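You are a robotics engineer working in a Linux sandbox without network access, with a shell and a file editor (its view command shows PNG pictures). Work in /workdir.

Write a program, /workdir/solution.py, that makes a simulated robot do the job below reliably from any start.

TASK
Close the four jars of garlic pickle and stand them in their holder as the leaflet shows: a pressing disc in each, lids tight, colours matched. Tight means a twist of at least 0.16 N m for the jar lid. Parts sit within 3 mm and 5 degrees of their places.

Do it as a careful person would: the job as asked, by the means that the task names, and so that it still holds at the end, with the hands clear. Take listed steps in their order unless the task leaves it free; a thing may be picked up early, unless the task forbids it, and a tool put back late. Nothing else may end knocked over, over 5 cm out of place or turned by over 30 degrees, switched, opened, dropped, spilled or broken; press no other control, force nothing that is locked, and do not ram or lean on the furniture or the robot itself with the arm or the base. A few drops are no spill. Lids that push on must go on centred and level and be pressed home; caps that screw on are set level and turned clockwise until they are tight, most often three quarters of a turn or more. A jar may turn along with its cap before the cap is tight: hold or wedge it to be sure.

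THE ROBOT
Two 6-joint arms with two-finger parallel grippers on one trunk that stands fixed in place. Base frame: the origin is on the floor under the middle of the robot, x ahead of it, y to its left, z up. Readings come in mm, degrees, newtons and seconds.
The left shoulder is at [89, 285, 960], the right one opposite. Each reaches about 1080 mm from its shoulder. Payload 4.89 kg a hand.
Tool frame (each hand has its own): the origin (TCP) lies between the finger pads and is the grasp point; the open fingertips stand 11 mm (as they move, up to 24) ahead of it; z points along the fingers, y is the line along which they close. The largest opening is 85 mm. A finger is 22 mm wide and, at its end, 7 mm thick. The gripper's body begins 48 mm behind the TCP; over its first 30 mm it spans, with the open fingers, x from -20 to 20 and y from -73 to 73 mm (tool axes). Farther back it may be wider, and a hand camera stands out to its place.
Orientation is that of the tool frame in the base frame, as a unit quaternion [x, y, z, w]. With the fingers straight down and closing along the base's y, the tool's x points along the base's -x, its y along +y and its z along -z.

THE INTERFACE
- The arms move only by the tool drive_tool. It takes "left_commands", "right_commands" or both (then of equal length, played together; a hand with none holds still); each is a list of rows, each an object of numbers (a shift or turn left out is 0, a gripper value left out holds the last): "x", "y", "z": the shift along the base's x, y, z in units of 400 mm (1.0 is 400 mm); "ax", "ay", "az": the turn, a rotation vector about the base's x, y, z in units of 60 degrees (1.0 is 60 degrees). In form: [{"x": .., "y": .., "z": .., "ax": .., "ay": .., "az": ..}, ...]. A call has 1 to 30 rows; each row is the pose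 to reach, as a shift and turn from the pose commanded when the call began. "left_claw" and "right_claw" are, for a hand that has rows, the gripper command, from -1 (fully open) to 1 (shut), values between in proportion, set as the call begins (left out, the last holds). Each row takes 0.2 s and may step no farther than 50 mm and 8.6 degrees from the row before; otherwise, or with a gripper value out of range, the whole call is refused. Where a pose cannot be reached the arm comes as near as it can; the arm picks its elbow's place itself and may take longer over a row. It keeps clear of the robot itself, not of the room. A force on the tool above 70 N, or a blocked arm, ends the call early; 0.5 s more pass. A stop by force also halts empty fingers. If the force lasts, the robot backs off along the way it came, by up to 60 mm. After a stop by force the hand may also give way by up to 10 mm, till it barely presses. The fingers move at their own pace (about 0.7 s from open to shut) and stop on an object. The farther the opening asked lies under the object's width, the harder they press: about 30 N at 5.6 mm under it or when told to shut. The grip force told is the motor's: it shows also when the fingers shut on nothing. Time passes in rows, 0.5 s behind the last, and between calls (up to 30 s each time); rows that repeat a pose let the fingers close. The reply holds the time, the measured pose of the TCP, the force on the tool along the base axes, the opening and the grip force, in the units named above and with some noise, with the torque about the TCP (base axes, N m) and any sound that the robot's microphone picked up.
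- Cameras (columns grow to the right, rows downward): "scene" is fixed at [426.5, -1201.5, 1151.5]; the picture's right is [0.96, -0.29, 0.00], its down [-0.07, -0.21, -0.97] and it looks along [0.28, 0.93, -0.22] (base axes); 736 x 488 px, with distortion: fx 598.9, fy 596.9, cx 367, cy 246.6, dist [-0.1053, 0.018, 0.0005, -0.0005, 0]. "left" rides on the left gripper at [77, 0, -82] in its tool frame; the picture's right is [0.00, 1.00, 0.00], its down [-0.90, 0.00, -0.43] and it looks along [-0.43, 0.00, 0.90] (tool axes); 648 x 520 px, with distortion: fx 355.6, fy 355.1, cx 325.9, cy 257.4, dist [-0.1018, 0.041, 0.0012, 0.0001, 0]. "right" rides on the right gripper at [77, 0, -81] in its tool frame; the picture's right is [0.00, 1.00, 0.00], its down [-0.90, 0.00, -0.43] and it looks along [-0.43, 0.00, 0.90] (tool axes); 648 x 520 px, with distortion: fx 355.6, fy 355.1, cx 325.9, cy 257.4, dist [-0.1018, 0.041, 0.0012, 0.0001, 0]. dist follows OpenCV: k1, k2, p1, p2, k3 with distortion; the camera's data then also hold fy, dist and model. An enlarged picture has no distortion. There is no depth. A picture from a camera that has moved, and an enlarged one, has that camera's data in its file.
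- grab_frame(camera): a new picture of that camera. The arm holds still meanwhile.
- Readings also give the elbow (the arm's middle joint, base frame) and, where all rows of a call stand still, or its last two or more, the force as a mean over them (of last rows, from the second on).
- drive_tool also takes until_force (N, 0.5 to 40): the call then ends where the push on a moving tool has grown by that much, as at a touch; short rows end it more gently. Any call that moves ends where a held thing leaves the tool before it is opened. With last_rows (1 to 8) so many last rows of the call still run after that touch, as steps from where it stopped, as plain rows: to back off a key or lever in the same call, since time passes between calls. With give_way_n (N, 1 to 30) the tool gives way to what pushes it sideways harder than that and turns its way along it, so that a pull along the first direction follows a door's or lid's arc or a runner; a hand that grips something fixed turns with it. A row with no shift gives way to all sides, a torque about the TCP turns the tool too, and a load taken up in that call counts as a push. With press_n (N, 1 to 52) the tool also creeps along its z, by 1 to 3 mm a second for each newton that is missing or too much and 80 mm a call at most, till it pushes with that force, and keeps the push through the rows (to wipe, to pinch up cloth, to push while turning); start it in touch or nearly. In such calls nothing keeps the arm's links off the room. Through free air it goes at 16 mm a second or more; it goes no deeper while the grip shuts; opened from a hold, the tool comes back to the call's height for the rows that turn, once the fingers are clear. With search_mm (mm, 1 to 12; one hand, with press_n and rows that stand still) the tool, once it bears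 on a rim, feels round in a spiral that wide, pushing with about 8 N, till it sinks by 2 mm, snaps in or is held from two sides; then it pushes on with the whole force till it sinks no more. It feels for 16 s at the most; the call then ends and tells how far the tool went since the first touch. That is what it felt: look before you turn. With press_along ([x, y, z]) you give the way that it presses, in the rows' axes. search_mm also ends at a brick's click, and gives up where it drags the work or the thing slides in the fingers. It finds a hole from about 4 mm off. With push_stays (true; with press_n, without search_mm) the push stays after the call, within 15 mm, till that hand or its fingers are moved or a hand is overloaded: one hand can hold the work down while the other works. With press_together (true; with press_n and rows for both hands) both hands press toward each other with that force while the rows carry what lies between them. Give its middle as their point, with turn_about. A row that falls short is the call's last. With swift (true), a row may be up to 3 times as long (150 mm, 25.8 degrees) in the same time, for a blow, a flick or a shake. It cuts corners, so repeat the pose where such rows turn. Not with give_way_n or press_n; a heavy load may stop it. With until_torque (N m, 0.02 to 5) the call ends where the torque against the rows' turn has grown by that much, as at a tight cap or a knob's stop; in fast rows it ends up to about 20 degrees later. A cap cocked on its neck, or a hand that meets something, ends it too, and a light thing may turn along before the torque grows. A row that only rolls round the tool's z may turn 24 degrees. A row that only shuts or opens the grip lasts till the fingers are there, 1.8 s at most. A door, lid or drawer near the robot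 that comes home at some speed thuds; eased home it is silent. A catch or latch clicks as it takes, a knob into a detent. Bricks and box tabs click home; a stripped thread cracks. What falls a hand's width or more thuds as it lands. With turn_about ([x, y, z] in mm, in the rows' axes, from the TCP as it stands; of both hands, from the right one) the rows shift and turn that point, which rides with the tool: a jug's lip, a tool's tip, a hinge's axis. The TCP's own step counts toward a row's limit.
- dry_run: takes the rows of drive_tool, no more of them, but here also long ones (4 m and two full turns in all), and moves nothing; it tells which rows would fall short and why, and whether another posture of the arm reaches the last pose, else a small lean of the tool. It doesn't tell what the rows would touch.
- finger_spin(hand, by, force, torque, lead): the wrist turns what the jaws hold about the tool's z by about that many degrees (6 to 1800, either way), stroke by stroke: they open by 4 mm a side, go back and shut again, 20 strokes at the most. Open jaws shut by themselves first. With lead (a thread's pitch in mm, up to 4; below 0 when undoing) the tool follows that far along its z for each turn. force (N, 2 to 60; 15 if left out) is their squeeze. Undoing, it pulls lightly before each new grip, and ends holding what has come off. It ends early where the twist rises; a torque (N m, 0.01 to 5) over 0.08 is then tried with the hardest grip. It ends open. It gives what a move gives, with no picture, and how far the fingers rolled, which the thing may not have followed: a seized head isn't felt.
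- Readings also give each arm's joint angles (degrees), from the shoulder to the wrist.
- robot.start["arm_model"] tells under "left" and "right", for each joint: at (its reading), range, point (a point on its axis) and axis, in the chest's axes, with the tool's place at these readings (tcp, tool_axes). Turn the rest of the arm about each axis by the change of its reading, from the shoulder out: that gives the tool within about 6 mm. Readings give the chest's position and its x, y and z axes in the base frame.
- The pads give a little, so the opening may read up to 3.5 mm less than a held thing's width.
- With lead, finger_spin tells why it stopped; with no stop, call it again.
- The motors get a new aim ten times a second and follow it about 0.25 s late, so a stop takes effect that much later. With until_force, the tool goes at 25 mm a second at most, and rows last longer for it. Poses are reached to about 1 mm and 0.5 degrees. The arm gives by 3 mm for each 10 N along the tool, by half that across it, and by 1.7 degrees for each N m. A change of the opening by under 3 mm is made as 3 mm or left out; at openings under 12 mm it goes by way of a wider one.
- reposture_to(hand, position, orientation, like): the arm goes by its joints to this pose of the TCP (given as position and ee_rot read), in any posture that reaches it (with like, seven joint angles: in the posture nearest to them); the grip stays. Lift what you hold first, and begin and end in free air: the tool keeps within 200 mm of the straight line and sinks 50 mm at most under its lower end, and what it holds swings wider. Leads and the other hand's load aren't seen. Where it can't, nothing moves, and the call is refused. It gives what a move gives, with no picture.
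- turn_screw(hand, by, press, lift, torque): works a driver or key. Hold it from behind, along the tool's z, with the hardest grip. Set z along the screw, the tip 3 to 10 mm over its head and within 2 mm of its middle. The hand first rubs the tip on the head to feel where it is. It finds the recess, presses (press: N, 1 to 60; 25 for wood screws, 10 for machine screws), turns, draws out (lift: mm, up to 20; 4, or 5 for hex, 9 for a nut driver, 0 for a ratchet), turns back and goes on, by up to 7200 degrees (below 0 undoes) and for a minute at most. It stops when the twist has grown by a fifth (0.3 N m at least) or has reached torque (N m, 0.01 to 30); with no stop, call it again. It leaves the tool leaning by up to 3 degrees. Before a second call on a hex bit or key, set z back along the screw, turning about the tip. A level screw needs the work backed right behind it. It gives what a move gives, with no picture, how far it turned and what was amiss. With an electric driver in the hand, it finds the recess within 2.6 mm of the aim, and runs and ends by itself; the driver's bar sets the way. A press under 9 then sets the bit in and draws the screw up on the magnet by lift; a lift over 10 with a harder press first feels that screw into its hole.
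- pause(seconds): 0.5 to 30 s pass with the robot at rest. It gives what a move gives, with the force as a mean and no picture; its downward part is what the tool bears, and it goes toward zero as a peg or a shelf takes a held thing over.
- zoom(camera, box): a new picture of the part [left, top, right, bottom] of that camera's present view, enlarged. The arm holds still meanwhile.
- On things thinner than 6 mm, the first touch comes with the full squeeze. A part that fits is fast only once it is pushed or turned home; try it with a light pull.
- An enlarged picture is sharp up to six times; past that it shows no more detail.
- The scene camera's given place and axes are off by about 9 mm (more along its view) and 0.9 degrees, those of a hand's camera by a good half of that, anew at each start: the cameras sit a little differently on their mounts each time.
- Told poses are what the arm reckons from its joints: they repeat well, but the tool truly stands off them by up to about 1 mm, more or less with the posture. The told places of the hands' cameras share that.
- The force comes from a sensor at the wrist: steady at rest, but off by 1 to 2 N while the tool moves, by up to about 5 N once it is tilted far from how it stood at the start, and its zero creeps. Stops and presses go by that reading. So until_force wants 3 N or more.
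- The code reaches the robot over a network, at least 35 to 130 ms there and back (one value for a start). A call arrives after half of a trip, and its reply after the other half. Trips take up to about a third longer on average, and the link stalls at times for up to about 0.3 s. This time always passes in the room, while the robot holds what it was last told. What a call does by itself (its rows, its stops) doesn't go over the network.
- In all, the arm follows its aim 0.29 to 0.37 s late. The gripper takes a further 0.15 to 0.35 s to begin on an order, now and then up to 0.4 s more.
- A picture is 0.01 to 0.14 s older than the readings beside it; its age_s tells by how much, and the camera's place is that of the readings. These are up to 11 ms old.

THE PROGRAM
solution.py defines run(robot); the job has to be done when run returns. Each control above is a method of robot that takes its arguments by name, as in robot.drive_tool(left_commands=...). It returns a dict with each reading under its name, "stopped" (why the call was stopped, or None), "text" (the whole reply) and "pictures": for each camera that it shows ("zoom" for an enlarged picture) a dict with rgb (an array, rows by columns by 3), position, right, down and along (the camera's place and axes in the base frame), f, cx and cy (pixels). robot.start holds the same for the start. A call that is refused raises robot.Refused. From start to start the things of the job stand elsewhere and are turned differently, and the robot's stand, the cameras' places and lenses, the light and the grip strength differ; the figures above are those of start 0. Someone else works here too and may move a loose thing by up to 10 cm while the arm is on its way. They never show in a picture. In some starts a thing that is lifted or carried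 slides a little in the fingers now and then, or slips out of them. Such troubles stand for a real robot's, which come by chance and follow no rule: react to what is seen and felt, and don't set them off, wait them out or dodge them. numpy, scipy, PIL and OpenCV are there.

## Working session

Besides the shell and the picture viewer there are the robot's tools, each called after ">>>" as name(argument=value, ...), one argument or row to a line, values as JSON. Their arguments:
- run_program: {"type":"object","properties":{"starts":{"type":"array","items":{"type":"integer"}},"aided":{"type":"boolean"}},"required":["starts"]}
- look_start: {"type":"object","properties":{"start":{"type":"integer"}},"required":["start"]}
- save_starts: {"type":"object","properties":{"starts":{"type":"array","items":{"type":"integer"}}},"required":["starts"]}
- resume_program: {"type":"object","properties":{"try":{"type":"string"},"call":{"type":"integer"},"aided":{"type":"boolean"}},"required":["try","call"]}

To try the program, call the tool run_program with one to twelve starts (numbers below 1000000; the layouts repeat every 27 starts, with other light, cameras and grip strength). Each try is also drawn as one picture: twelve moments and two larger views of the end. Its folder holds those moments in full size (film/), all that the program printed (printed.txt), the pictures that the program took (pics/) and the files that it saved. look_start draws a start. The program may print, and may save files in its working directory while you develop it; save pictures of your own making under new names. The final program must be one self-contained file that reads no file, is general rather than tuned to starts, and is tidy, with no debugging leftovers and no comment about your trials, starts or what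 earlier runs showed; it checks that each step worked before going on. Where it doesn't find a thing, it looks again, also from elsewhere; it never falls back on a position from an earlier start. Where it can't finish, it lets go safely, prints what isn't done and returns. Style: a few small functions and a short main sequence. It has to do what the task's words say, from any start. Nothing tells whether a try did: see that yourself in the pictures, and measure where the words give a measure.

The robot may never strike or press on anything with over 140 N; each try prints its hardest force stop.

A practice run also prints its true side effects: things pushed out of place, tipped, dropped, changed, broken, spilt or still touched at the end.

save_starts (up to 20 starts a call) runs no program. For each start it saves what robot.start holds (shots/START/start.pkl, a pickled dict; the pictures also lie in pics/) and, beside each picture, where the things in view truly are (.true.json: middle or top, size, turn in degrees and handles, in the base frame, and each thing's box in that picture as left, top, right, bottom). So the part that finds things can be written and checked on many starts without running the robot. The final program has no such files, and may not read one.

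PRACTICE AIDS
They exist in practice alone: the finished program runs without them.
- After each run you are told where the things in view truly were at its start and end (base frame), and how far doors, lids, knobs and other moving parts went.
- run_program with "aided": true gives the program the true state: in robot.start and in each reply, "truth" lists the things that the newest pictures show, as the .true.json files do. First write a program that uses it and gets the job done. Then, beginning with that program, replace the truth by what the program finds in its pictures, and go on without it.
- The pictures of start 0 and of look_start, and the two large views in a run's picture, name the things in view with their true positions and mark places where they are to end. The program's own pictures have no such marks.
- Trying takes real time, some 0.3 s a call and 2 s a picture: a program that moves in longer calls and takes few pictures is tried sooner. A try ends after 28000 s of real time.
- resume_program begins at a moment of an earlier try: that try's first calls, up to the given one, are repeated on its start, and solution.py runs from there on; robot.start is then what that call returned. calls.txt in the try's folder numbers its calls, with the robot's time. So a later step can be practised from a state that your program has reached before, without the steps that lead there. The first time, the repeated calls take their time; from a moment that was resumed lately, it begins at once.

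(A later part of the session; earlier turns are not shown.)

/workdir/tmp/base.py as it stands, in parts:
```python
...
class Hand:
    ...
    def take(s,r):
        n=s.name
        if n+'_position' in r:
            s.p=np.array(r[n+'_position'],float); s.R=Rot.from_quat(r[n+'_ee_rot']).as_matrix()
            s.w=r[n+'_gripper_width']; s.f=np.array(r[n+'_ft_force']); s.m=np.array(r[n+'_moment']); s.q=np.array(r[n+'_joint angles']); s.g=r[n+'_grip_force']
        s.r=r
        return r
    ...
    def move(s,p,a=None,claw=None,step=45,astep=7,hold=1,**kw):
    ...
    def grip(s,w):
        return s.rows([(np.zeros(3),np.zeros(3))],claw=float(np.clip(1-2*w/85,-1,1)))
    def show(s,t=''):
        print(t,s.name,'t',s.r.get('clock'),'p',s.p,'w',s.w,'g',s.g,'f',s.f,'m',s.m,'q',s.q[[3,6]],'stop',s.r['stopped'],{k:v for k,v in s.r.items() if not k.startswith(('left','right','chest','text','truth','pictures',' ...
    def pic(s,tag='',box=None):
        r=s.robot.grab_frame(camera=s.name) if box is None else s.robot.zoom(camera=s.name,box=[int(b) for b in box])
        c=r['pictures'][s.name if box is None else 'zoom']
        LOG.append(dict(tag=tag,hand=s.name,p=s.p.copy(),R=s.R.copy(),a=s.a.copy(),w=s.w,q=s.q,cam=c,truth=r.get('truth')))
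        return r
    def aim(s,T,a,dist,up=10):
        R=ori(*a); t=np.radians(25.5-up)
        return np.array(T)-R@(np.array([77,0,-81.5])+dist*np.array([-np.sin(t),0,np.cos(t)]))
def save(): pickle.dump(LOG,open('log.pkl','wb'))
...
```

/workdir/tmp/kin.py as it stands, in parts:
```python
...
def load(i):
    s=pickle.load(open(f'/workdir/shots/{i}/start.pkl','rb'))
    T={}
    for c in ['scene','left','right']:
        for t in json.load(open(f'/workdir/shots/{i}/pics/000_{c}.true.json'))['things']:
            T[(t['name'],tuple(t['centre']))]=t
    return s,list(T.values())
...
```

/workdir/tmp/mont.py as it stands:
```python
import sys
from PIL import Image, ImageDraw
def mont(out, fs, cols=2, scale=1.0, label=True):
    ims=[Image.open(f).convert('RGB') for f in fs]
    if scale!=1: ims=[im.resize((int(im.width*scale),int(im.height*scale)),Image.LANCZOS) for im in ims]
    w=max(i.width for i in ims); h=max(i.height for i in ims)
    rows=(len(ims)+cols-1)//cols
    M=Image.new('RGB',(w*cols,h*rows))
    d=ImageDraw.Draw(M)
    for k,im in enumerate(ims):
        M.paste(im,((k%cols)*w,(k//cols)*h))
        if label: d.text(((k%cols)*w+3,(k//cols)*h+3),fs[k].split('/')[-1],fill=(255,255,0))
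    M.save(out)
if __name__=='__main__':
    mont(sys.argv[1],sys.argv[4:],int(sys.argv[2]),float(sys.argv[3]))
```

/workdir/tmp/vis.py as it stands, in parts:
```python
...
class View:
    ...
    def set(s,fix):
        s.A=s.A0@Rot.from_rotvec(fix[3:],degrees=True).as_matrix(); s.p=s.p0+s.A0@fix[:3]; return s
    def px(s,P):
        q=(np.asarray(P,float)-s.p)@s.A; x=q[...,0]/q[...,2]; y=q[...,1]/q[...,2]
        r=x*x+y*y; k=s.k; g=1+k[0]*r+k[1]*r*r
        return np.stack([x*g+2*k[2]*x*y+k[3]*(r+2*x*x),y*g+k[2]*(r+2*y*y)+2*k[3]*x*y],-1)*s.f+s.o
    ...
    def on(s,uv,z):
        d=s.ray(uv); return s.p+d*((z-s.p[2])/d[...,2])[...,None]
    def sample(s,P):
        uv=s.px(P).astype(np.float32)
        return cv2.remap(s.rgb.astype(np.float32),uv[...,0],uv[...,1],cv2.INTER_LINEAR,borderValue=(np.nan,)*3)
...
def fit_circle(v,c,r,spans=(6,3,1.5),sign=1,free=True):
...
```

>>> run_program(
  starts=[1,4,6,22],
  aided=true,
)

```text
start 1: the program crashed; ended at 44 s after 29 calls; force stops 0; side effects: none; picture: runs/005_start1/film.png
truly, at the start (base frame, mm): wooden jar holder middle [907.0, 49.0, 752.0], turned -102.0 degrees; pickle jar middle [750.0, -73.0, 779.0], turned -113.0 degrees; pressing disc middle [792.0, -355.0, 749.0], turned -107.0 degrees; pickle jar middle [775.0, 326.0, 779.0], turned -64.0 degrees; pressing disc middle [788.0, 415.0, 749.0], turned -70.0 degrees; pickle jar middle [767.0, 191.0, 779.0], turned -98.0 degrees; pressing disc middle [957.0, -341.0, 749.0], turned -91.0 degrees; pickle jar middle [795.0, -200.0, 779.0], turned -81.0 degrees; pressing disc middle [880.0, 457.0, 749.0], turned -110.0 degrees; jar lid middle [867.0, 281.0, 747.0], turned -92.0 degrees; jar lid middle [928.0, -262.0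, 747.0], turned -90.0 degrees; jar lid middle [889.0, -188.0, 747.0], turned -113.0 degrees; jar lid middle [951.0, 285.0, 747.0], turned -84.0 degrees
truly, at the end (base frame, mm): wooden jar holder middle [907.0, 49.0, 752.0], turned -102.0 degrees; pickle jar middle [750.0, -73.0, 779.0], turned -113.0 degrees; pressing disc middle [792.0, -355.0, 749.0], turned -107.0 degrees; pickle jar middle [775.0, 326.0, 779.0], turned -64.0 degrees; pressing disc middle [788.0, 415.0, 749.0], turned -70.0 degrees; pickle jar middle [767.0, 191.0, 779.0], turned -98.0 degrees; pressing disc middle [957.0, -341.0, 749.0], turned -91.0 degrees; pickle jar middle [795.0, -200.0, 779.0], turned -81.0 degrees; pressing disc middle [880.0, 457.0, 749.0], turned -110.0 degrees; jar lid middle [867.0, 281.0, 747.0], turned -92.0 degrees; jar lid middle [928.0, -262.0, 747.0], turned -90.0 degrees; jar lid middle [889.0, -188.0, 747.0], turned -113.0 degrees; jar lid middle [951.0, 285.0, 747.0], turned -84.0 degrees; leaflet middle [1139.0, 134.0, 873.0], turned -79.0 degrees
 left t 6.5 p [ 800.   344.9 1050.2] w 85.2 g 0.0 f [ 0.  -0.7 -0.3] m [0.1 0.  0. ] q [58.3 -4.6] stop None {}
 left t 8.5 p [ 719.8  145.2 1050.5] w 85.2 g 0.1 f [ 0.8  0.4 -0.5] m [-0.06  0.09 -0.05] q [80.7 12.6] stop None {}
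 left t 10.7 p [897.9  87.2 940.3] w 85.2 g 0.0 f [-0.1 -0.1 -0.2] m [ 0.01 -0.02  0.  ] q [ 4.2 -1. ] stop None {}
 left t 14.5 p [849.6  92.  924.3] w 85.2 g 0.0 f [0.4 0.7 0.1] m [-0.09  0.06 -0.06] q [ 65.4 -91.2] stop None {}
 left t 17.6 p [829.8  70.2 913.2] w 85.2 g 0.1 f [ 0.3  0.8 -0.4] m [-0.13  0.02 -0.06] q [  69.3 -153.7] stop None {}
 left t 26.5 p [853.5 106.3 922.8] w 85.2 g 0.1 f [ 0.1  0.1 -0.6] m [-0.04  0.01 -0.04] q [66.5 87.3] stop None {}
 left t 29.5 p [851.8 138.8 913.5] w 85.2 g 0.0 f [ 0.9 -0.2 -0.4] m [-0.01  0.1  -0.04] q [ 72.6 143.6] stop None {}
 left t 31.1 p [ 799.1  165.  1030.4] w 85.2 g 0.0 f [ 1.3 -1.4 -0.7] m [0.12 0.12 0.02] q [ 84.2 158.2] stop None {}
 left t 33.1 p [ 800.   375.7 1029.7] w 85.2 g 0.1 f [ 0.8  0.8 -0.1] m [-0.13  0.09 -0.07] q [ 91.7 156.9] stop None {}
 right t 38.9 p [ 800.1 -255.4 1049.8] w 85.2 g 0.0 f [0.3 0.7 0.1] m [-0.11  0.04  0.  ] q [54.5  2.4] stop None {}
 right t 40.9 p [ 719.6  -55.  1050.2] w 85.2 g 0.0 f [ 0.5 -0.2 -0.5] m [ 0.01  0.03 -0.01] q [72. 20.] stop None {}
 right t 43.8 p [865.4  -0.8 961.4] w 85.2 g 0.0 f [0.  0.1 0.5] m [0. 0. 0.] q [1.1 7.6] stop None {}
Traceback (most recent call last):
  File "solution.py", line 61, in run
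    h.move(h.aim(H+[0,s*35,0],a,d),a); h.pic('c'); h.show()
    ~~~~~~^^^^^^^^^^^^^^^^^^^^^^^^^^^
  File "solution.py", line 32, in move
    r=s.rows(rows,claw,**kw)
  File "solution.py", line 21, in rows
    return s.take(s.robot.drive_tool(**a,**kw))
                  ~~~~~~~~~~~~~~~~~~^^^^^^^^^^
Refused: row 1 steps farther than a row can; nothing moved

start 4: the program crashed; ended at 41 s after 29 calls; force stops 0; side effects: none; picture: runs/005_start4/film.png
truly, at the start (base frame, mm): wooden jar holder middle [885.0, 61.0, 752.0], turned -90.0 degrees; pickle jar middle [874.0, -156.0, 779.0], turned -92.0 degrees; pressing disc middle [846.0, -229.0, 749.0], turned -119.0 degrees; pickle jar middle [775.0, 275.0, 779.0], turned -82.0 degrees; pressing disc middle [756.0, 418.0, 749.0], turned -91.0 degrees; pickle jar middle [733.0, 132.0, 779.0], turned -120.0 degrees; pressing disc middle [976.0, -359.0, 749.0], turned -122.0 degrees; pickle jar middle [771.0, -262.0, 779.0], turned -40.0 degrees; pressing disc middle [934.0, 431.0, 749.0], turned -101.0 degrees; jar lid middle [929.0, 262.0, 747.0], turned -120.0 degrees; jar lid middle [956.0, -243.0, 747.0], turned -70.0 degrees; jar lid middle [1015.0, -81.0, 747.0], turned -112.0 degrees; jar lid middle [1009.0, 358.0, 747.0], turned -66.0 degrees
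truly, at the end (base frame, mm): wooden jar holder middle [885.0, 61.0, 752.0], turned -90.0 degrees; pickle jar middle [874.0, -156.0, 779.0], turned -92.0 degrees; pressing disc middle [846.0, -229.0, 749.0], turned -119.0 degrees; pickle jar middle [775.0, 275.0, 779.0], turned -82.0 degrees; pressing disc middle [756.0, 418.0, 749.0], turned -91.0 degrees; pickle jar middle [733.0, 132.0, 779.0], turned -120.0 degrees; pressing disc middle [976.0, -359.0, 749.0], turned -122.0 degrees; pickle jar middle [771.0, -262.0, 779.0], turned -40.0 degrees; pressing disc middle [934.0, 431.0, 749.0], turned -101.0 degrees; jar lid middle [929.0, 262.0, 747.0], turned -120.0 degrees; jar lid middle [956.0, -243.0, 747.0], turned -70.0 degrees; jar lid middle [1015.0, -81.0, 747.0], turned -112.0 degrees; jar lid middle [1009.0, 358.0, 747.0], turned -66.0 degrees; leaflet middle [1175.0, 53.0, 873.0], turned -87.0 degrees
 left t 6.2 p [ 799.6  345.2 1049.1] w 85.1 g 0.0 f [-0.2  0.   0.1] m [ 0.02 -0.03  0.  ] q [58.5 -4.5] stop None {}
 left t 8.1 p [ 720.3  144.3 1050.6] w 85.1 g 0.1 f [ 0.5 -0.2 -0.6] m [0.05 0.02 0.04] q [80.6 12.4] stop None {}
 left t 10.2 p [892.1  94.3 933.2] w 85.1 g 0.0 f [0.1 0.2 0.2] m [-0.04  0.    0.01] q [12.6 -2.2] stop None {}
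 left t 13.9 p [827.  103.6 923. ] w 85.1 g 0.1 f [ 0.  -0.5 -1. ] m [ 0.08 -0.09  0.05] q [ 72.2 -92. ] stop None {}
 left t 16.8 p [808.2  82.7 913.5] w 85.1 g 0.1 f [ 0.6 -1.1 -0.6] m [ 0.18 -0.02  0.1 ] q [  75. -154.] stop None {}
 left t 25.7 p [830.5 117.5 922.2] w 85.1 g 0.0 f [ 0.6 -0.9 -0.5] m [0.15 0.   0.06] q [72.8 86.5] stop None {}
 left t 28.6 p [829.7 152.4 914.1] w 85.1 g 0.1 f [ 0.  -1.1 -0.3] m [ 0.16 -0.06  0.07] q [ 78.7 142.8] stop None {}
 left t 30.1 p [ 799.5  164.6 1030.1] w 85.1 g 0.1 f [ 1.2 -1.6 -0.6] m [0.19 0.04 0.06] q [ 83.6 158.2] stop None {}
 left t 32.0 p [ 800.3  374.7 1030. ] w 85.1 g 0.1 f [ 1.  -1.7 -1.1] m [ 0.22 -0.02  0.13] q [ 91.8 157. ] stop None {}
 right t 36.8 p [ 799.5 -254.3 1050. ] w 85.1 g 0.0 f [-1.  -0.4  0.1] m [ 0.05 -0.13  0.  ] q [54.4  2.5] stop None {}
 right t 38.7 p [ 720.5  -55.2 1049.9] w 85.1 g 0.1 f [-1.2  0.1  0.3] m [ 0.   -0.16 -0.02] q [71.9 20. ] stop None {}
 right t 40.6 p [857.   10.3 956.5] w 85.1 g 0.0 f [-1.5 -0.8 -0.1] m [ 0.11 -0.19  0.01] q [4.5 8. ] stop None {}
Traceback (most recent call last):
  File "solution.py", line 61, in run
    h.move(h.aim(H+[0,s*35,0],a,d),a); h.pic('c'); h.show()
    ~~~~~~^^^^^^^^^^^^^^^^^^^^^^^^^^^
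  File "solution.py", line 32, in move
    r=s.rows(rows,claw,**kw)
  File "solution.py", line 21, in rows
    return s.take(s.robot.drive_tool(**a,**kw))
                  ~~~~~~~~~~~~~~~~~~^^^^^^^^^^
Refused: row 1 steps farther than a row can; nothing moved

start 6: the program crashed; ended at 44 s after 29 calls; force stops 0; side effects: none; picture: runs/005_start6/film.png
truly, at the start (base frame, mm): wooden jar holder middle [890.0, 58.0, 752.0], turned -85.0 degrees; pickle jar middle [746.0, -97.0, 779.0], turned -127.0 degrees; pressing disc middle [753.0, -311.0, 749.0], turned -61.0 degrees; pickle jar middle [744.0, 365.0, 779.0], turned -81.0 degrees; pressing disc middle [807.0, 443.0, 749.0], turned -86.0 degrees; pickle jar middle [852.0, 264.0, 779.0], turned -75.0 degrees; pressing disc middle [861.0, -374.0, 749.0], turned -127.0 degrees; pickle jar middle [834.0, -249.0, 779.0], turned -65.0 degrees; pressing disc middle [867.0, 446.0, 749.0], turned -80.0 degrees; jar lid middle [938.0, 268.0, 747.0], turned -105.0 degrees; jar lid middle [1067.0, -130.0, 747.0], turned -63.0 degrees; jar lid middle [955.0, -187.0, 747.0], turned -55.0 degrees; jar lid middle [973.0, 356.0, 747.0], turned -104.0 degrees
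truly, at the end (base frame, mm): wooden jar holder middle [890.0, 58.0, 752.0], turned -85.0 degrees; pickle jar middle [746.0, -97.0, 779.0], turned -127.0 degrees; pressing disc middle [753.0, -311.0, 749.0], turned -61.0 degrees; pickle jar middle [744.0, 365.0, 779.0], turned -81.0 degrees; pressing disc middle [807.0, 443.0, 749.0], turned -86.0 degrees; pickle jar middle [852.0, 264.0, 779.0], turned -75.0 degrees; pressing disc middle [861.0, -374.0, 749.0], turned -127.0 degrees; pickle jar middle [834.0, -249.0, 779.0], turned -65.0 degrees; pressing disc middle [867.0, 446.0, 749.0], turned -80.0 degrees; jar lid middle [938.0, 268.0, 747.0], turned -105.0 degrees; jar lid middle [1067.0, -130.0, 747.0], turned -63.0 degrees; jar lid middle [955.0, -187.0, 747.0], turned -55.0 degrees; jar lid middle [973.0, 356.0, 747.0], turned -104.0 degrees; leaflet middle [1149.0, 143.0, 873.0], turned -99.0 degrees
 left t 6.5 p [ 799.8  344.6 1049.8] w 85.1 g 0.1 f [ 0.3  0.  -0.1] m [0.   0.04 0.  ] q [58.3 -4.6] stop None {}
 left t 8.6 p [ 719.9  144.7 1050.4] w 85.1 g 0.1 f [ 0.6 -0.6 -0.1] m [0.07 0.1  0.03] q [80.6 12.8] stop None {}
 left t 11.1 p [896.9  92.2 932.9] w 85.1 g 0.0 f [ 0.2 -0.1 -0.5] m [0.02 0.02 0.02] q [ 2.1 -2.6] stop None {}
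 left t 15.0 p [832.7 100.4 923.1] w 85.1 g 0.1 f [ 0.5 -1.1  0.4] m [0.14 0.07 0.04] q [ 70.3 -91.6] stop None {}
 left t 18.1 p [812.9  79.1 913.8] w 85.1 g 0.0 f [ 1.1 -1.1  0.1] m [0.1  0.14 0.08] q [  74.2 -153.8] stop None {}
 left t 27.2 p [836.  115.4 923.1] w 85.1 g 0.0 f [ 0.8 -0.9  0.1] m [0.08 0.1  0.04] q [71.1 87.3] stop None {}
 left t 30.3 p [834.9 148.2 913.7] w 85.1 g 0.0 f [ 0.4 -0.9 -0.4] m [0.09 0.02 0.03] q [ 77. 143.] stop None {}
 left t 32.0 p [ 800.3  165.  1030.3] w 85.1 g 0.0 f [ 1.1 -1.2 -0.3] m [0.13 0.08 0.02] q [ 83.9 158.3] stop None {}
 left t 34.1 p [ 799.9  375.1 1030.4] w 85.1 g 0.0 f [ 1.1 -1.2  0.3] m [0.13 0.12 0.07] q [ 91.4 156.8] stop None {}
 right t 39.3 p [ 800.6 -254.7 1049.8] w 85.1 g 0.0 f [-0.1  0.1  0. ] m [ 0.01 -0.01  0.01] q [54.4  2.4] stop None {}
 right t 41.4 p [ 719.4  -55.2 1050.4] w 85.1 g 0.1 f [-0.2  0.  -0.4] m [ 0.01 -0.05  0.  ] q [72. 20.] stop None {}
 right t 43.5 p [859.2   7.5 956.9] w 85.1 g 0.0 f [-0.3  0.3  0.5] m [-0.03 -0.05  0.  ] q [5.5 7.9] stop None {}
Traceback (most recent call last):
  File "solution.py", line 61, in run
    h.move(h.aim(H+[0,s*35,0],a,d),a); h.pic('c'); h.show()
    ~~~~~~^^^^^^^^^^^^^^^^^^^^^^^^^^^
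  File "solution.py", line 32, in move
    r=s.rows(rows,claw,**kw)
  File "solution.py", line 21, in rows
    return s.take(s.robot.drive_tool(**a,**kw))
                  ~~~~~~~~~~~~~~~~~~^^^^^^^^^^
Refused: row 1 steps farther than a row can; nothing moved

start 22: the program ran to its end; ended at 69 s after 42 calls; force stops 0; side effects: none; picture: runs/005_start22/film.png
truly, at the start (base frame, mm): wooden jar holder middle [853.0, 63.0, 752.0], turned -93.0 degrees; pickle jar middle [740.0, -143.0, 779.0], turned -102.0 degrees; pressing disc middle [761.0, -279.0, 749.0], turned -70.0 degrees; pickle jar middle [833.0, 345.0, 779.0], turned -104.0 degrees; pressing disc middle [865.0, 437.0, 749.0], turned -101.0 degrees; pickle jar middle [976.0, 190.0, 779.0], turned -96.0 degrees; pressing disc middle [859.0, -309.0, 749.0], turned -82.0 degrees; pickle jar middle [847.0, -201.0, 779.0], turned -80.0 degrees; pressing disc middle [963.0, 452.0, 749.0], turned -65.0 degrees; jar lid middle [964.0, 273.0, 747.0], turned -73.0 degrees; jar lid middle [925.0, -244.0, 747.0], turned -96.0 degrees; jar lid middle [951.0, -159.0, 747.0], turned -70.0 degrees; jar lid middle [965.0, 357.0, 747.0], turned -77.0 degrees
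truly, at the end (base frame, mm): wooden jar holder middle [853.0, 63.0, 752.0], turned -93.0 degrees; pickle jar middle [740.0, -143.0, 779.0], turned -102.0 degrees; pressing disc middle [761.0, -279.0, 749.0], turned -70.0 degrees; pickle jar middle [833.0, 345.0, 779.0], turned -104.0 degrees; pressing disc middle [865.0, 437.0, 749.0], turned -101.0 degrees; pickle jar middle [976.0, 190.0, 779.0], turned -96.0 degrees; pressing disc middle [859.0, -309.0, 749.0], turned -82.0 degrees; pickle jar middle [847.0, -201.0, 779.0], turned -80.0 degrees; pressing disc middle [963.0, 452.0, 749.0], turned -65.0 degrees; jar lid middle [964.0, 273.0, 747.0], turned -73.0 degrees; jar lid middle [925.0, -244.0, 747.0], turned -96.0 degrees; jar lid middle [951.0, -159.0, 747.0], turned -70.0 degrees; jar lid middle [965.0, 357.0, 747.0], turned -77.0 degrees
 left t 7.5 p [ 799.5  346.2 1050.9] w 85.3 g 0.0 f [ 0.  -0.3  0. ] m [ 0.04  0.01 -0.01] q [58.5 -4.5] stop None {}
 left t 9.5 p [ 719.4  145.3 1049.8] w 85.3 g 0.1 f [-0.1 -0.3  0.3] m [0.05 0.02 0.  ] q [80.6 12.4] stop None {}
 left t 11.5 p [861.2  95.7 932.4] w 85.3 g 0.0 f [ 0.2  0.  -0.1] m [ 0.01  0.04 -0.01] q [32.6 -2.1] stop None {}
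 left t 16.1 p [795.2 104.9 922.5] w 85.3 g 0.0 f [ 0.  -0.1  0.4] m [0.03 0.01 0.01] q [ 78.8 -91.5] stop None {}
 left t 19.1 p [775.9  84.9 914.9] w 85.3 g 0.0 f [-0.2 -0.3 -0.5] m [ 0.07 -0.07  0.01] q [  81.6 -153.3] stop None {}
 left t 28.0 p [798.9 120.7 922.6] w 85.3 g 0.1 f [-0.6 -0.6  0.1] m [ 0.1  -0.08  0.03] q [79.5 87.5] stop None {}
 left t 31.0 p [797.5 153.4 914.2] w 85.3 g 0.0 f [-0.2  0.1  0.1] m [-0.03 -0.01 -0.01] q [ 85.1 142.9] stop None {}
 left t 32.6 p [ 799.8  165.  1030. ] w 85.3 g 0.2 f [-0.4 -0.4 -0.2] m [ 0.03 -0.06  0.03] q [ 84.  158.6] stop None {}
 left t 34.6 p [ 800.1  375.2 1030. ] w 85.3 g 0.1 f [-1.  -0.2 -0.2] m [ 0.03 -0.14  0.02] q [ 91.3 156.5] stop None {}
 right t 39.5 p [ 800.3 -253.7 1050.2] w 85.3 g 0.0 f [-0.2  0.1  0.2] m [-0.04 -0.02  0.01] q [54.3  2.6] stop None {}
 right t 41.6 p [ 720.   -55.  1049.9] w 85.3 g 0.0 f [-0.2  0.2  0.3] m [-0.04 -0.01  0.  ] q [71.9 19.6] stop None {}
 right t 43.6 p [847.2  21.5 942.5] w 85.3 g 0.0 f [0.  0.4 0.5] m [-0.08  0.01  0.01] q [6.7 7.1] stop None {}
 right t 47.4 p [795.5  20.1 923.8] w 85.3 g 0.0 f [-0.2  0.4  0.5] m [-0.09  0.04  0.  ] q [ 64.8 -83. ] stop None {}
 right t 50.4 p [775.2  41.5 913.7] w 85.3 g 0.1 f [-0.1  0.9  0.4] m [-0.15  0.02 -0.03] q [  65.2 -144.6] stop None {}
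 right t 59.3 p [798.7   5.5 921.9] w 85.3 g 0.1 f [-0.9  0.3  0.6] m [-0.07 -0.06  0.01] q [66.  96.1] stop None {}
 right t 62.3 p [797.6 -27.3 914.9] w 85.3 g 0.1 f [-0.9 -0.1  1.2] m [-0.07 -0.03 -0.01] q [ 75.2 152.2] stop None {}
 right t 63.9 p [ 800.7  -74.8 1029.7] w 85.3 g 0.0 f [-1.6  0.2  0.8] m [-0.1  -0.12 -0.03] q [ 76.9 165.5] stop None {}
 right t 65.9 p [ 799.7 -285.4 1029.8] w 85.3 g 0.0 f [-1.5  0.3  0.9] m [-0.1  -0.08  0.  ] q [ 90.3 164.3] stop None {}
94.21650171279907
```

```bash
cd /workdir; cat > tmp/ba1.py <<'E'
import sys; sys.path.insert(0,'/workdir/tmp')
from vis import *
LOG=pickle.load(open(sys.argv[1],'rb'))
hd=[t for t in LOG[0]['truth'] if 'holder' in t['name']][0]
def wells(x,pitch=71,z=764):
    a=np.radians(x[2]); return np.array([[x[0]+(k-1.5)*pitch*np.cos(a),x[1]+(k-1.5)*pitch*np.sin(a),z] for k in range(4)])
a=np.radians(hd['yaw']); x0=np.array([hd['centre'][0]-10*np.sin(a),hd['centre'][1]+10*np.cos(a),hd['yaw']])
for hand in ['left','right']:
    obs=[]
    for l in LOG:
        if l['hand']!=hand or l['tag'] not in ('c','s2','s1'): continue
        v=View(l['cam'])
        for k,W in enumerate(wells(x0)):
            # coarse
            g=np.arange(-12,12.1,1); X,Y=np.meshgrid(g,g,indexing='ij'); an=np.arange(36)*np.pi/18; u=np.stack([np.cos(an),np.sin(an),0*an],-1)
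            C=(W+np.stack([X,Y,0*X],-1)).reshape(-1,1,3)
            sc=np.nan_to_num(np.clip(v.sample(C+u*28.5).sum(-1)-v.sample(C+u*25.5).sum(-1),-20,30)).mean(1)
            if sc.max()<15: continue
            r=fit_circle(v,C[sc.argmax(),0],27,(2.5,1.5))
            if r is None or len(r[2])<55: continue
            obs.append((v,k,r[2]))
    def res(x,free):
        pitch,r,z=(x[9],x[10],764) if free else (71,27,764)
        W=wells(x[6:9],pitch,z)
        return np.concatenate([np.hypot(*(v.set(x[:6]).on(uv,z)-W[k])[:,:2].T)-r for v,k,uv in obs])
    s=least_squares(res,np.r_[np.zeros(6),x0,71,27],args=(1,),loss='soft_l1',f_scale=.3)
    x=s.x; e=res(x,1)
    d=x[6:8]-hd['centre'][:2]
    print(hand,len(obs),x,'rms',e.std(),'off',d@[np.cos(a),np.sin(a)],d@[-np.sin(a),np.cos(a)])
    W=wells(x[6:9],x[9])
    last=None
    for v,k,uv in obs:
        P=v.set(x[:6]).on(uv,764)
        y=least_squares(lambda y: np.hypot(*(P[:,:2]-y[:2]).T)-y[2],[*W[k,:2],27]).x
        print('\n   ' if v is not last else '',k,y-[*W[k,:2],x[10]],end=''); last=v
    print()
E
python3 tmp/ba1.py runs/005_start22/log.pkl
```

```text
left 27 [ -1.66  -1.63  -0.16   0.24  -0.2    0.09 861.35  62.56 -92.86  71.73  26.73] rms 0.17940370004010156 off 0.0013097991256204075 8.363575988583097

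    0 [-0.15  0.04 -0.1 ] 1 [-0.08 -0.01 -0.06] 2 [-0.03  0.04 -0.03] 3 [-0.03 -0.06 -0.02]
    0 [ 0.05 -0.14 -0.06] 1 [ 0.04 -0.16 -0.03] 2 [ 0.04 -0.11  0.03] 3 [ 0.08 -0.15  0.04]
    0 [ 0.02 -0.05 -0.07] 1 [ 0.05  0.14 -0.05] 2 [0.01 0.12 0.01] 3 [ 0.06 -0.08  0.02]
    0 [ 0.1  -0.    0.02] 1 [0.16 0.1  0.01] 2 [0.17 0.07 0.04] 3 [ 0.15 -0.05  0.05]
    0 [-0.02 -0.05 -0.01] 1 [0.   0.04 0.  ] 2 [-0.07  0.1  -0.04]
    0 [-0.08 -0.03  0.  ] 1 [-0.07 -0.01  0.02] 2 [-0.12  0.07  0.04] 3 [-0.14  0.11  0.  ]
    0 [-0.03  0.01  0.01] 1 [-0.03  0.07  0.08] 2 [-0.06  0.03  0.04] 3 [-0.12 -0.09  0.08]
right 27 [  1.41   1.1    1.47   0.84   0.28   0.47 860.79  61.3  -93.3   71.99  26.67] rms 0.24324290527036782 off 1.2895393551266747 7.8670331384348335

    0 [-0.05  0.12 -0.07] 1 [-0.02 -0.06 -0.  ] 2 [-0.08 -0.21 -0.18] 3 [-0.04 -0.14 -0.18]
    0 [-0.03  0.21  0.03] 1 [-0.03  0.05  0.  ] 2 [ 0.02  0.02 -0.01] 3 [ 0.07 -0.01  0.  ]
    0 [-0.16  0.23 -0.19] 1 [-0.1   0.01 -0.03] 2 [-0.08  0.05  0.02] 3 [-0.05  0.06  0.09]
    0 [ 0.15 -0.05 -0.03] 1 [0.17 0.   0.06] 2 [0.13 0.16 0.06] 3 [0.18 0.16 0.1 ]
    1 [-0.09 -0.11  0.07] 2 [-0.09 -0.09 -0.  ] 3 [-0.12  0.03 -0.01]
    0 [ 0.03 -0.23  0.03] 1 [ 0.07 -0.11  0.03] 2 [ 0.05 -0.11  0.04] 3 [ 0.08 -0.03  0.05]
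    0 [ 0.08  0.12 -0.1 ] 1 [-0.02  0.05 -0.04] 2 [-0.08 -0.1   0.04] 3 [-0.1   0.09 -0.02]
```

```bash
cd /workdir; cat > tmp/base2.py <<'E'
OUT=open('out.txt','w')
_print=print
def print(*a): _print(*a,file=OUT,flush=True)
def wells(x,pitch=72,z=764):
    a=np.radians(x[2]); return np.array([[x[0]+(k-1.5)*pitch*np.cos(a),x[1]+(k-1.5)*pitch*np.sin(a),z] for k in range(4)])
def well_obs(v,x0):
    obs=[]
    for k,W in enumerate(wells(x0)):
        g=np.arange(-12,12.1,1); X,Y=np.meshgrid(g,g,indexing='ij'); an=np.arange(36)*np.pi/18; u=np.stack([np.cos(an),np.sin(an),0*an],-1)
        C=(W+np.stack([X,Y,0*X],-1)).reshape(-1,1,3)
        sc=np.nan_to_num(np.clip(v.sample(C+u*28.5).sum(-1)-v.sample(C+u*25.5).sum(-1),-20,30)).mean(1)
        if sc.max()<15: continue
        r=fit_circle(v,C[sc.argmax(),0],26.7,(2.5,1.5))
        if r is None or len(r[2])<55: continue
        obs.append((v,k,r[2]))
    return obs
def holder0(truth):
    hd=[t for t in truth if 'holder' in t['name']][0]
    a=np.radians(hd['yaw']); return np.array([hd['centre'][0]-8*np.sin(a),hd['centre'][1]+8*np.cos(a),hd['yaw']])
def solve(views,x0):
    obs=[o for v in views for o in well_obs(v,x0)]
    def res(x):
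        W=wells(x[6:9])
        return np.concatenate([np.hypot(*(v.set(x[:6]).on(uv,764)-W[k])[:,:2].T)-x[9] for v,k,uv in obs])
    s=least_squares(res,np.r_[np.zeros(6),x0,26.7],loss='soft_l1',f_scale=.3)
    print('calib',len(obs),s.x,res(s.x).std())
    return s.x[:6],s.x[6:9]
def calibrate(h,s,truth):
    x0=holder0(truth); m=np.array([s,1,s]); V=[]
    for a,d in [((-15,15,-70),250),((-15,20,80),250),((-45,25,180),250)]:
        a=m*a
        h.move(h.aim([x0[0],x0[1]+s*35,764],a,d),a); h.pic('c'); V.append(View(LOG[-1]['cam']))
    h.fix,h.holder=solve(V,x0)
def tip(w): return 11+(np.sqrt(57.15**2-(w/2-4.9)**2)-43)*.93
def tcp_for(top,a,w,depth,lead):
    az,t=np.radians(a[:2]); u=np.array([np.cos(az),np.sin(az),0]); z=np.array([0,0,1.])
    low=np.array(top)-depth*z-lead*u
    return low+(tip(w)*np.cos(t)+11*np.sin(t))*z-(tip(w)*np.sin(t)-11*np.cos(t))*u
def zoom_at(h,P,r,tag):
    c=dict(h.robot.start['pictures'][h.name]); 
    c.update(position=h.p+h.R@[77,0,-81.5],right=h.R@[0,1,0],down=h.R@[-.9026,0,-.4305],along=h.R@[-.4305,0,.9026])
    v=View(c,getattr(h,'fix',np.zeros(6))); uv=v.px(P); k=r*355/((np.array(P)-v.p)@v.A[:,2])
    h.pic(tag,[max(0,uv[0]-k*1.25),max(0,uv[1]-k),min(648,uv[0]+k*1.25),min(520,uv[1]+k)]); LOG[-1]['fix']=getattr(h,'fix',None)
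def scene_at(robot,P,r):
    v=View(robot.start['pictures']['scene']); uv=v.px(P); k=r*598/((np.array(P)-v.p)@v.A[:,2])
    robot.zoom(camera='scene',box=[int(max(0,uv[0]-k*1.5)),int(max(0,uv[1]-k)),int(min(736,uv[0]+k*1.5)),int(min(488,uv[1]+k))])
def near(truth,name,xy):
    return np.array(min([t for t in truth if name in t['name']],key=lambda t:np.hypot(*(np.array(t['centre'][:2])-xy)))['centre'])
Z=np.array([0,0,1.])
E
cat > tmp/e3.py <<'E'
def run(robot):
  try:
    T=robot.start['truth']
    h=Hand(robot,'left'); o=Hand(robot,'right'); o.move([520,-450,1060])
    calibrate(h,1,T); W=wells(h.holder)
    a=np.array([-38,25,180.])
    J=near(T,'pickle',[767,191]); top=np.r_[J[:2],819]
    g=tcp_for(top,a,52,42,0)
    h.move(g+70*Z,a,claw=-.7); h.show('above'); zoom_at(h,top-10*Z,50,'jar')
    h.move(g,step=20); h.move(g); h.show('at'); h.grip(0); h.show('grip'); off=h.p-top
    scene_at(robot,top+30*Z,90)
    h.move(g+45*Z,step=15,hold=3); h.show('lift'); zoom_at(h,top+35*Z,50,'jarheld')
    P=np.r_[W[2,:2],819]+off
    h.move(P+[-60,20,45],step=25,hold=3); h.show('near'); h.pic('nearwell')
    h.move(P+32*Z,step=25,hold=3);h.move(P+32*Z,hold=3); h.show('over'); h.pic('overwell'); scene_at(robot,W[2]+40*Z,80)
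    h.move(P-2*Z,step=4,until_force=5); h.show('down')
    h.take(robot.pause(seconds=.6)); h.show('pause')
    scene_at(robot,W[2]+40*Z,80)
    h.grip(60); h.show('open'); h.move(h.p+70*Z,step=25); h.show('up'); zoom_at(h,W[2]+50*Z,50,'jarin'); print(near(LOG[-1]['truth'],'pickle',W[2,:2]),W[2])
    # disc
    D=near(T,'disc',[788,415]); top=np.r_[D[:2],758]; a=np.array([-25,25,180.])
    g=tcp_for(top,a,11,8,6)
    h.move(g+120*Z,a); h.move(g+40*Z,claw=1-2*28/85); zoom_at(h,top-10*Z,35,'disc')
    h.move(g,step=15); h.move(g); h.show('at'); h.grip(0); h.show('grip'); scene_at(robot,top+20*Z,60)
    h.move(g+110*Z,step=20,hold=3); h.show('lift'); zoom_at(h,top+100*Z,35,'discheld')
    a=np.array([-38,25,180.]); P=tcp_for(np.r_[W[2,:2],850],a,11,8,6)
    h.move(P,a,step=30); h.move(P,hold=3); h.show('over'); zoom_at(h,np.r_[W[2,:2],825],45,'discover')
    h.move(P-45*Z,step=3,until_force=3); h.show('down'); scene_at(robot,W[2]+60*Z,50); zoom_at(h,np.r_[W[2,:2],815],45,'discdown')
    h.grip(16); h.show('open'); h.move(h.p+60*Z,step=15,claw=None); h.grip(66); zoom_at(h,W[2]+50*Z,50,'discin')
    # lid
    Ld=near(T,'lid',[867,281]); top=np.r_[Ld[:2],753.5]; a=np.array([-30,25,180.])
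    g=tcp_for(top,a,50,11.5,6)
    h.move(g+130*Z,a); h.move(g+40*Z); zoom_at(h,top,45,'lid')
    h.move(g,step=15); h.move(g); h.show('at'); h.grip(0); h.show('grip'); scene_at(robot,top+20*Z,70)
    h.move(g+105*Z,step=20,hold=3); h.show('lift'); zoom_at(h,top+105*Z,45,'lidheld')
    a=np.array([-30,25,180.]); P=tcp_for(np.r_[W[2,:2],850],a,50,11.5,6)
    h.move(P,a,step=30); h.move(P,hold=3); h.show('over'); zoom_at(h,np.r_[W[2,:2],840],45,'lidover')
    h.move(P-30*Z,step=3,until_force=4); h.show('down'); scene_at(robot,W[2]+60*Z,50); print('lid top',850+h.p[2]-P[2],W[2],h.a)
  finally: save()
E
sed -e '/^import\|^from/!b' tmp/vis.py > /dev/null; cat tmp/vis.py tmp/base.py tmp/base2.py tmp/e3.py > solution.py
```

```text
(no output)
```

>>> run_program(
  starts=[1],
  aided=true,
)

```text
start 1: the program ran to its end; ended at 80 s after 61 calls; force stops 0; side effects: pickle lid red is still touched; picture: runs/006_start1/film.png
truly, at the start (base frame, mm): wooden jar holder middle [907.0, 49.0, 752.0], turned -102.0 degrees; pickle jar middle [750.0, -73.0, 779.0], turned -113.0 degrees; pressing disc middle [792.0, -355.0, 749.0], turned -107.0 degrees; pickle jar middle [775.0, 326.0, 779.0], turned -64.0 degrees; pressing disc middle [788.0, 415.0, 749.0], turned -70.0 degrees; pickle jar middle [767.0, 191.0, 779.0], turned -98.0 degrees; pressing disc middle [957.0, -341.0, 749.0], turned -91.0 degrees; pickle jar middle [795.0, -200.0, 779.0], turned -81.0 degrees; pressing disc middle [880.0, 457.0, 749.0], turned -110.0 degrees; jar lid middle [867.0, 281.0, 747.0], turned -92.0 degrees; jar lid middle [928.0, -262.0, 747.0], turned -90.0 degrees; jar lid middle [889.0, -188.0, 747.0], turned -113.0 degrees; jar lid middle [951.0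, 285.0, 747.0], turned -84.0 degrees
truly, at the end (base frame, mm): wooden jar holder middle [907.0, 49.0, 752.0], turned -102.0 degrees; pickle jar middle [750.0, -73.0, 779.0], turned -113.0 degrees; pressing disc middle [792.0, -355.0, 749.0], turned -107.0 degrees; pickle jar middle [775.0, 326.0, 779.0], turned -64.0 degrees; pressing disc middle [909.0, 11.0, 815.0], turned -80.0 degrees; pickle jar middle [908.0, 12.0, 785.0], turned -98.0 degrees; pressing disc middle [957.0, -341.0, 749.0], turned -91.0 degrees; pickle jar middle [795.0, -200.0, 779.0], turned -81.0 degrees; pressing disc middle [880.0, 457.0, 749.0], turned -110.0 degrees; jar lid middle [908.0, 12.0, 826.0], turned -92.0 degrees; jar lid middle [928.0, -262.0, 747.0], turned -90.0 degrees; jar lid middle [889.0, -188.0, 747.0], turned -113.0 degrees; jar lid middle [951.0, 285.0, 747.0], turned -84.0 degrees; leaflet middle [1139.0, 134.0, 873.0], turned -79.0 degrees
```

```bash
cd /workdir; R=runs/006_start1; cat $R/out.txt; tail -3 $R/calls.txt; ls $R/pics | grep png | tr '\n' ' '; python3 tmp/mont.py tmp/m.png 4 0.66 $(ls $R/pics/*.png | sed -n 7,30p)
```

```text
calib 11 [   1.23    2.47   -4.23   -0.74    0.28    0.68  914.92   47.1  -102.24   26.85] 0.13998562538865436
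above left t 16.7 p [767.8 190.1 870.4] w 72.4 g 0.0 f [ 1.   0.  -0.8] m [-0.05  0.1  -0.06] q [ 95.4 147.7] stop None {}
at left t 19.7 p [768.4 189.9 800. ] w 72.4 g 0.1 f [0.8 0.3 0.1] m [-0.04  0.13 -0.05] q [ 96.9 147.7] stop None {}
grip left t 21.6 p [768.4 189.8 800. ] w 51.6 g 30.7 f [ 0.7 -0.2  0.3] m [ 0.01  0.13 -0.05] q [ 96.7 147.7] stop None {}
lift left t 23.9 p [767.9 190.8 844.8] w 51.6 g 30.6 f [ 0.6 -0.6 -2.2] m [ 0.04  0.08 -0.03] q [ 96.1 147.1] stop None {}
near left t 26.9 p [848.5  30.2 845.1] w 51.6 g 30.6 f [ 0.9 -0.6 -2. ] m [ 0.05  0.13 -0.03] q [ 67.6 159.1] stop None {}
over left t 30.5 p [908.6  11.1 831.7] w 51.6 g 30.1 f [ 0.2 -0.6 -2. ] m [0.06 0.02 0.  ] q [ 49.8 158.7] stop None {}
down left t 33.1 p [909.3  10.5 806.1] w 51.6 g 30.1 f [-0.1  0.2 -2.2] m [-0.06 -0.01 -0.03] q [ 50.  159.3] stop stopped in row 9 (left hand): the force on the tool changed by as much as was asked; the commanded pose now lies on the row's line, as far along as the tool got {}
pause left t 34.4 p [909.3  10.5 806.5] w 51.6 g 30.4 f [ 0.1  0.1 -2.2] m [-0.05  0.02 -0.03] q [ 50.  159.3] stop None {}
open left t 35.8 p [909.3  10.5 806.6] w 60.8 g 0.1 f [0.3 0.5 0.2] m [-0.08  0.05 -0.06] q [ 50.  159.3] stop None {}
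up left t 37.3 p [908.9  10.4 876. ] w 60.8 g 0.1 f [ 0.3 -0.5 -0.9] m [ 0.01  0.01 -0.02] q [ 47.5 158.8] stop None {}
[908.  12. 785.] [907.28  11.92 764.  ]
at left t 44.5 p [782.7 417.2 776.2] w 27.9 g 0.1 f [ 0.7 -0.2  0. ] m [ 0.01  0.1  -0.02] q [100.7 142.4] stop None {}
grip left t 46.0 p [782.7 417.2 776.2] w 12.0 g 31.2 f [ 1.  -0.1 -0.1] m [-0.02  0.14 -0.03] q [100.7 142.4] stop None {}
lift left t 48.6 p [782.6 417.2 887. ] w 12.0 g 31.1 f [0.5 0.8 0. ] m [-0.14  0.08 -0.1 ] q [ 98.5 141.8] stop None {}
over left t 53.9 p [902.2  16.4 867.8] w 12.0 g 31.7 f [ 0.7 -0.2  0. ] m [ 0.04  0.09 -0.05] q [ 51.5 158.8] stop None {}
down left t 56.9 p [902.4  15.8 842.1] w 12.0 g 31.0 f [0.2 0.2 1.4] m [-0.04  0.09 -0.04] q [ 52.2 158.8] stop stopped in row 11 (left hand): the force on the tool changed by as much as was asked; the commanded pose now lies on the row's line, as far along as the tool got {}
open left t 58.4 p [902.6  15.8 843.4] w 16.0 g 0.1 f [ 1.  -0.6  2.1] m [-0.07 -0.02 -0.04] q [ 52.2 158.8] stop None {}
at left t 68.3 p [862.3 284.1 765.4] w 66.4 g 0.1 f [0.  0.3 1. ] m [ 0.01  0.12 -0.03] q [ 82.8 148.7] stop None {}
grip left t 70.4 p [862.2 284.2 765.6] w 50.1 g 30.5 f [0.8 0.2 1.9] m [-0.08  0.07 -0.05] q [ 82.8 148.7] stop None {}
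lift left t 73.0 p [862.9 283.3 870. ] w 50.1 g 30.5 f [ 0.4  0.3 -1.1] m [-0.1   0.01 -0.06] q [ 81.3 148.8] stop None {}
over left t 77.5 p [903.1  13.9 862.3] w 50.1 g 30.6 f [ 0.2  0.  -0.6] m [-0.04  0.02 -0.05] q [ 51.5 167.3] stop None {}
down left t 80.0 p [902.9  14.6 844.2] w 50.1 g 31.0 f [ 0.   0.3 -0.1] m [-0.07 -0.02 -0.04] q [ 52.1 167.3] stop stopped in row 9 (left hand): the force on the tool changed by as much as was asked; the commanded pose now lies on the row's line, as far along as the tool got {}
lid top 832.2328010585519 [907.28  11.92 764.  ] [-30.  25. 180.]
59 77.7 s zoom
60 80.0 s drive_tool
61 80.1 s zoom
000_left.png 000_right.png 000_scene.png 004_left.png 008_left.png 010_left.png 013_zoom.png 017_zoom.png 020_zoom.png 023_left.png 026_left.png 027_zoom.png 031_zoom.png 034_zoom.png 038_zoom.png 043_zoom.png 045_zoom.png 049_zoom.png 051_zoom.png 052_zoom.png 057_zoom.png 061_zoom.png 066_zoom.png 068_zoom.png 072_zoom.png 074_zoom.png 
```

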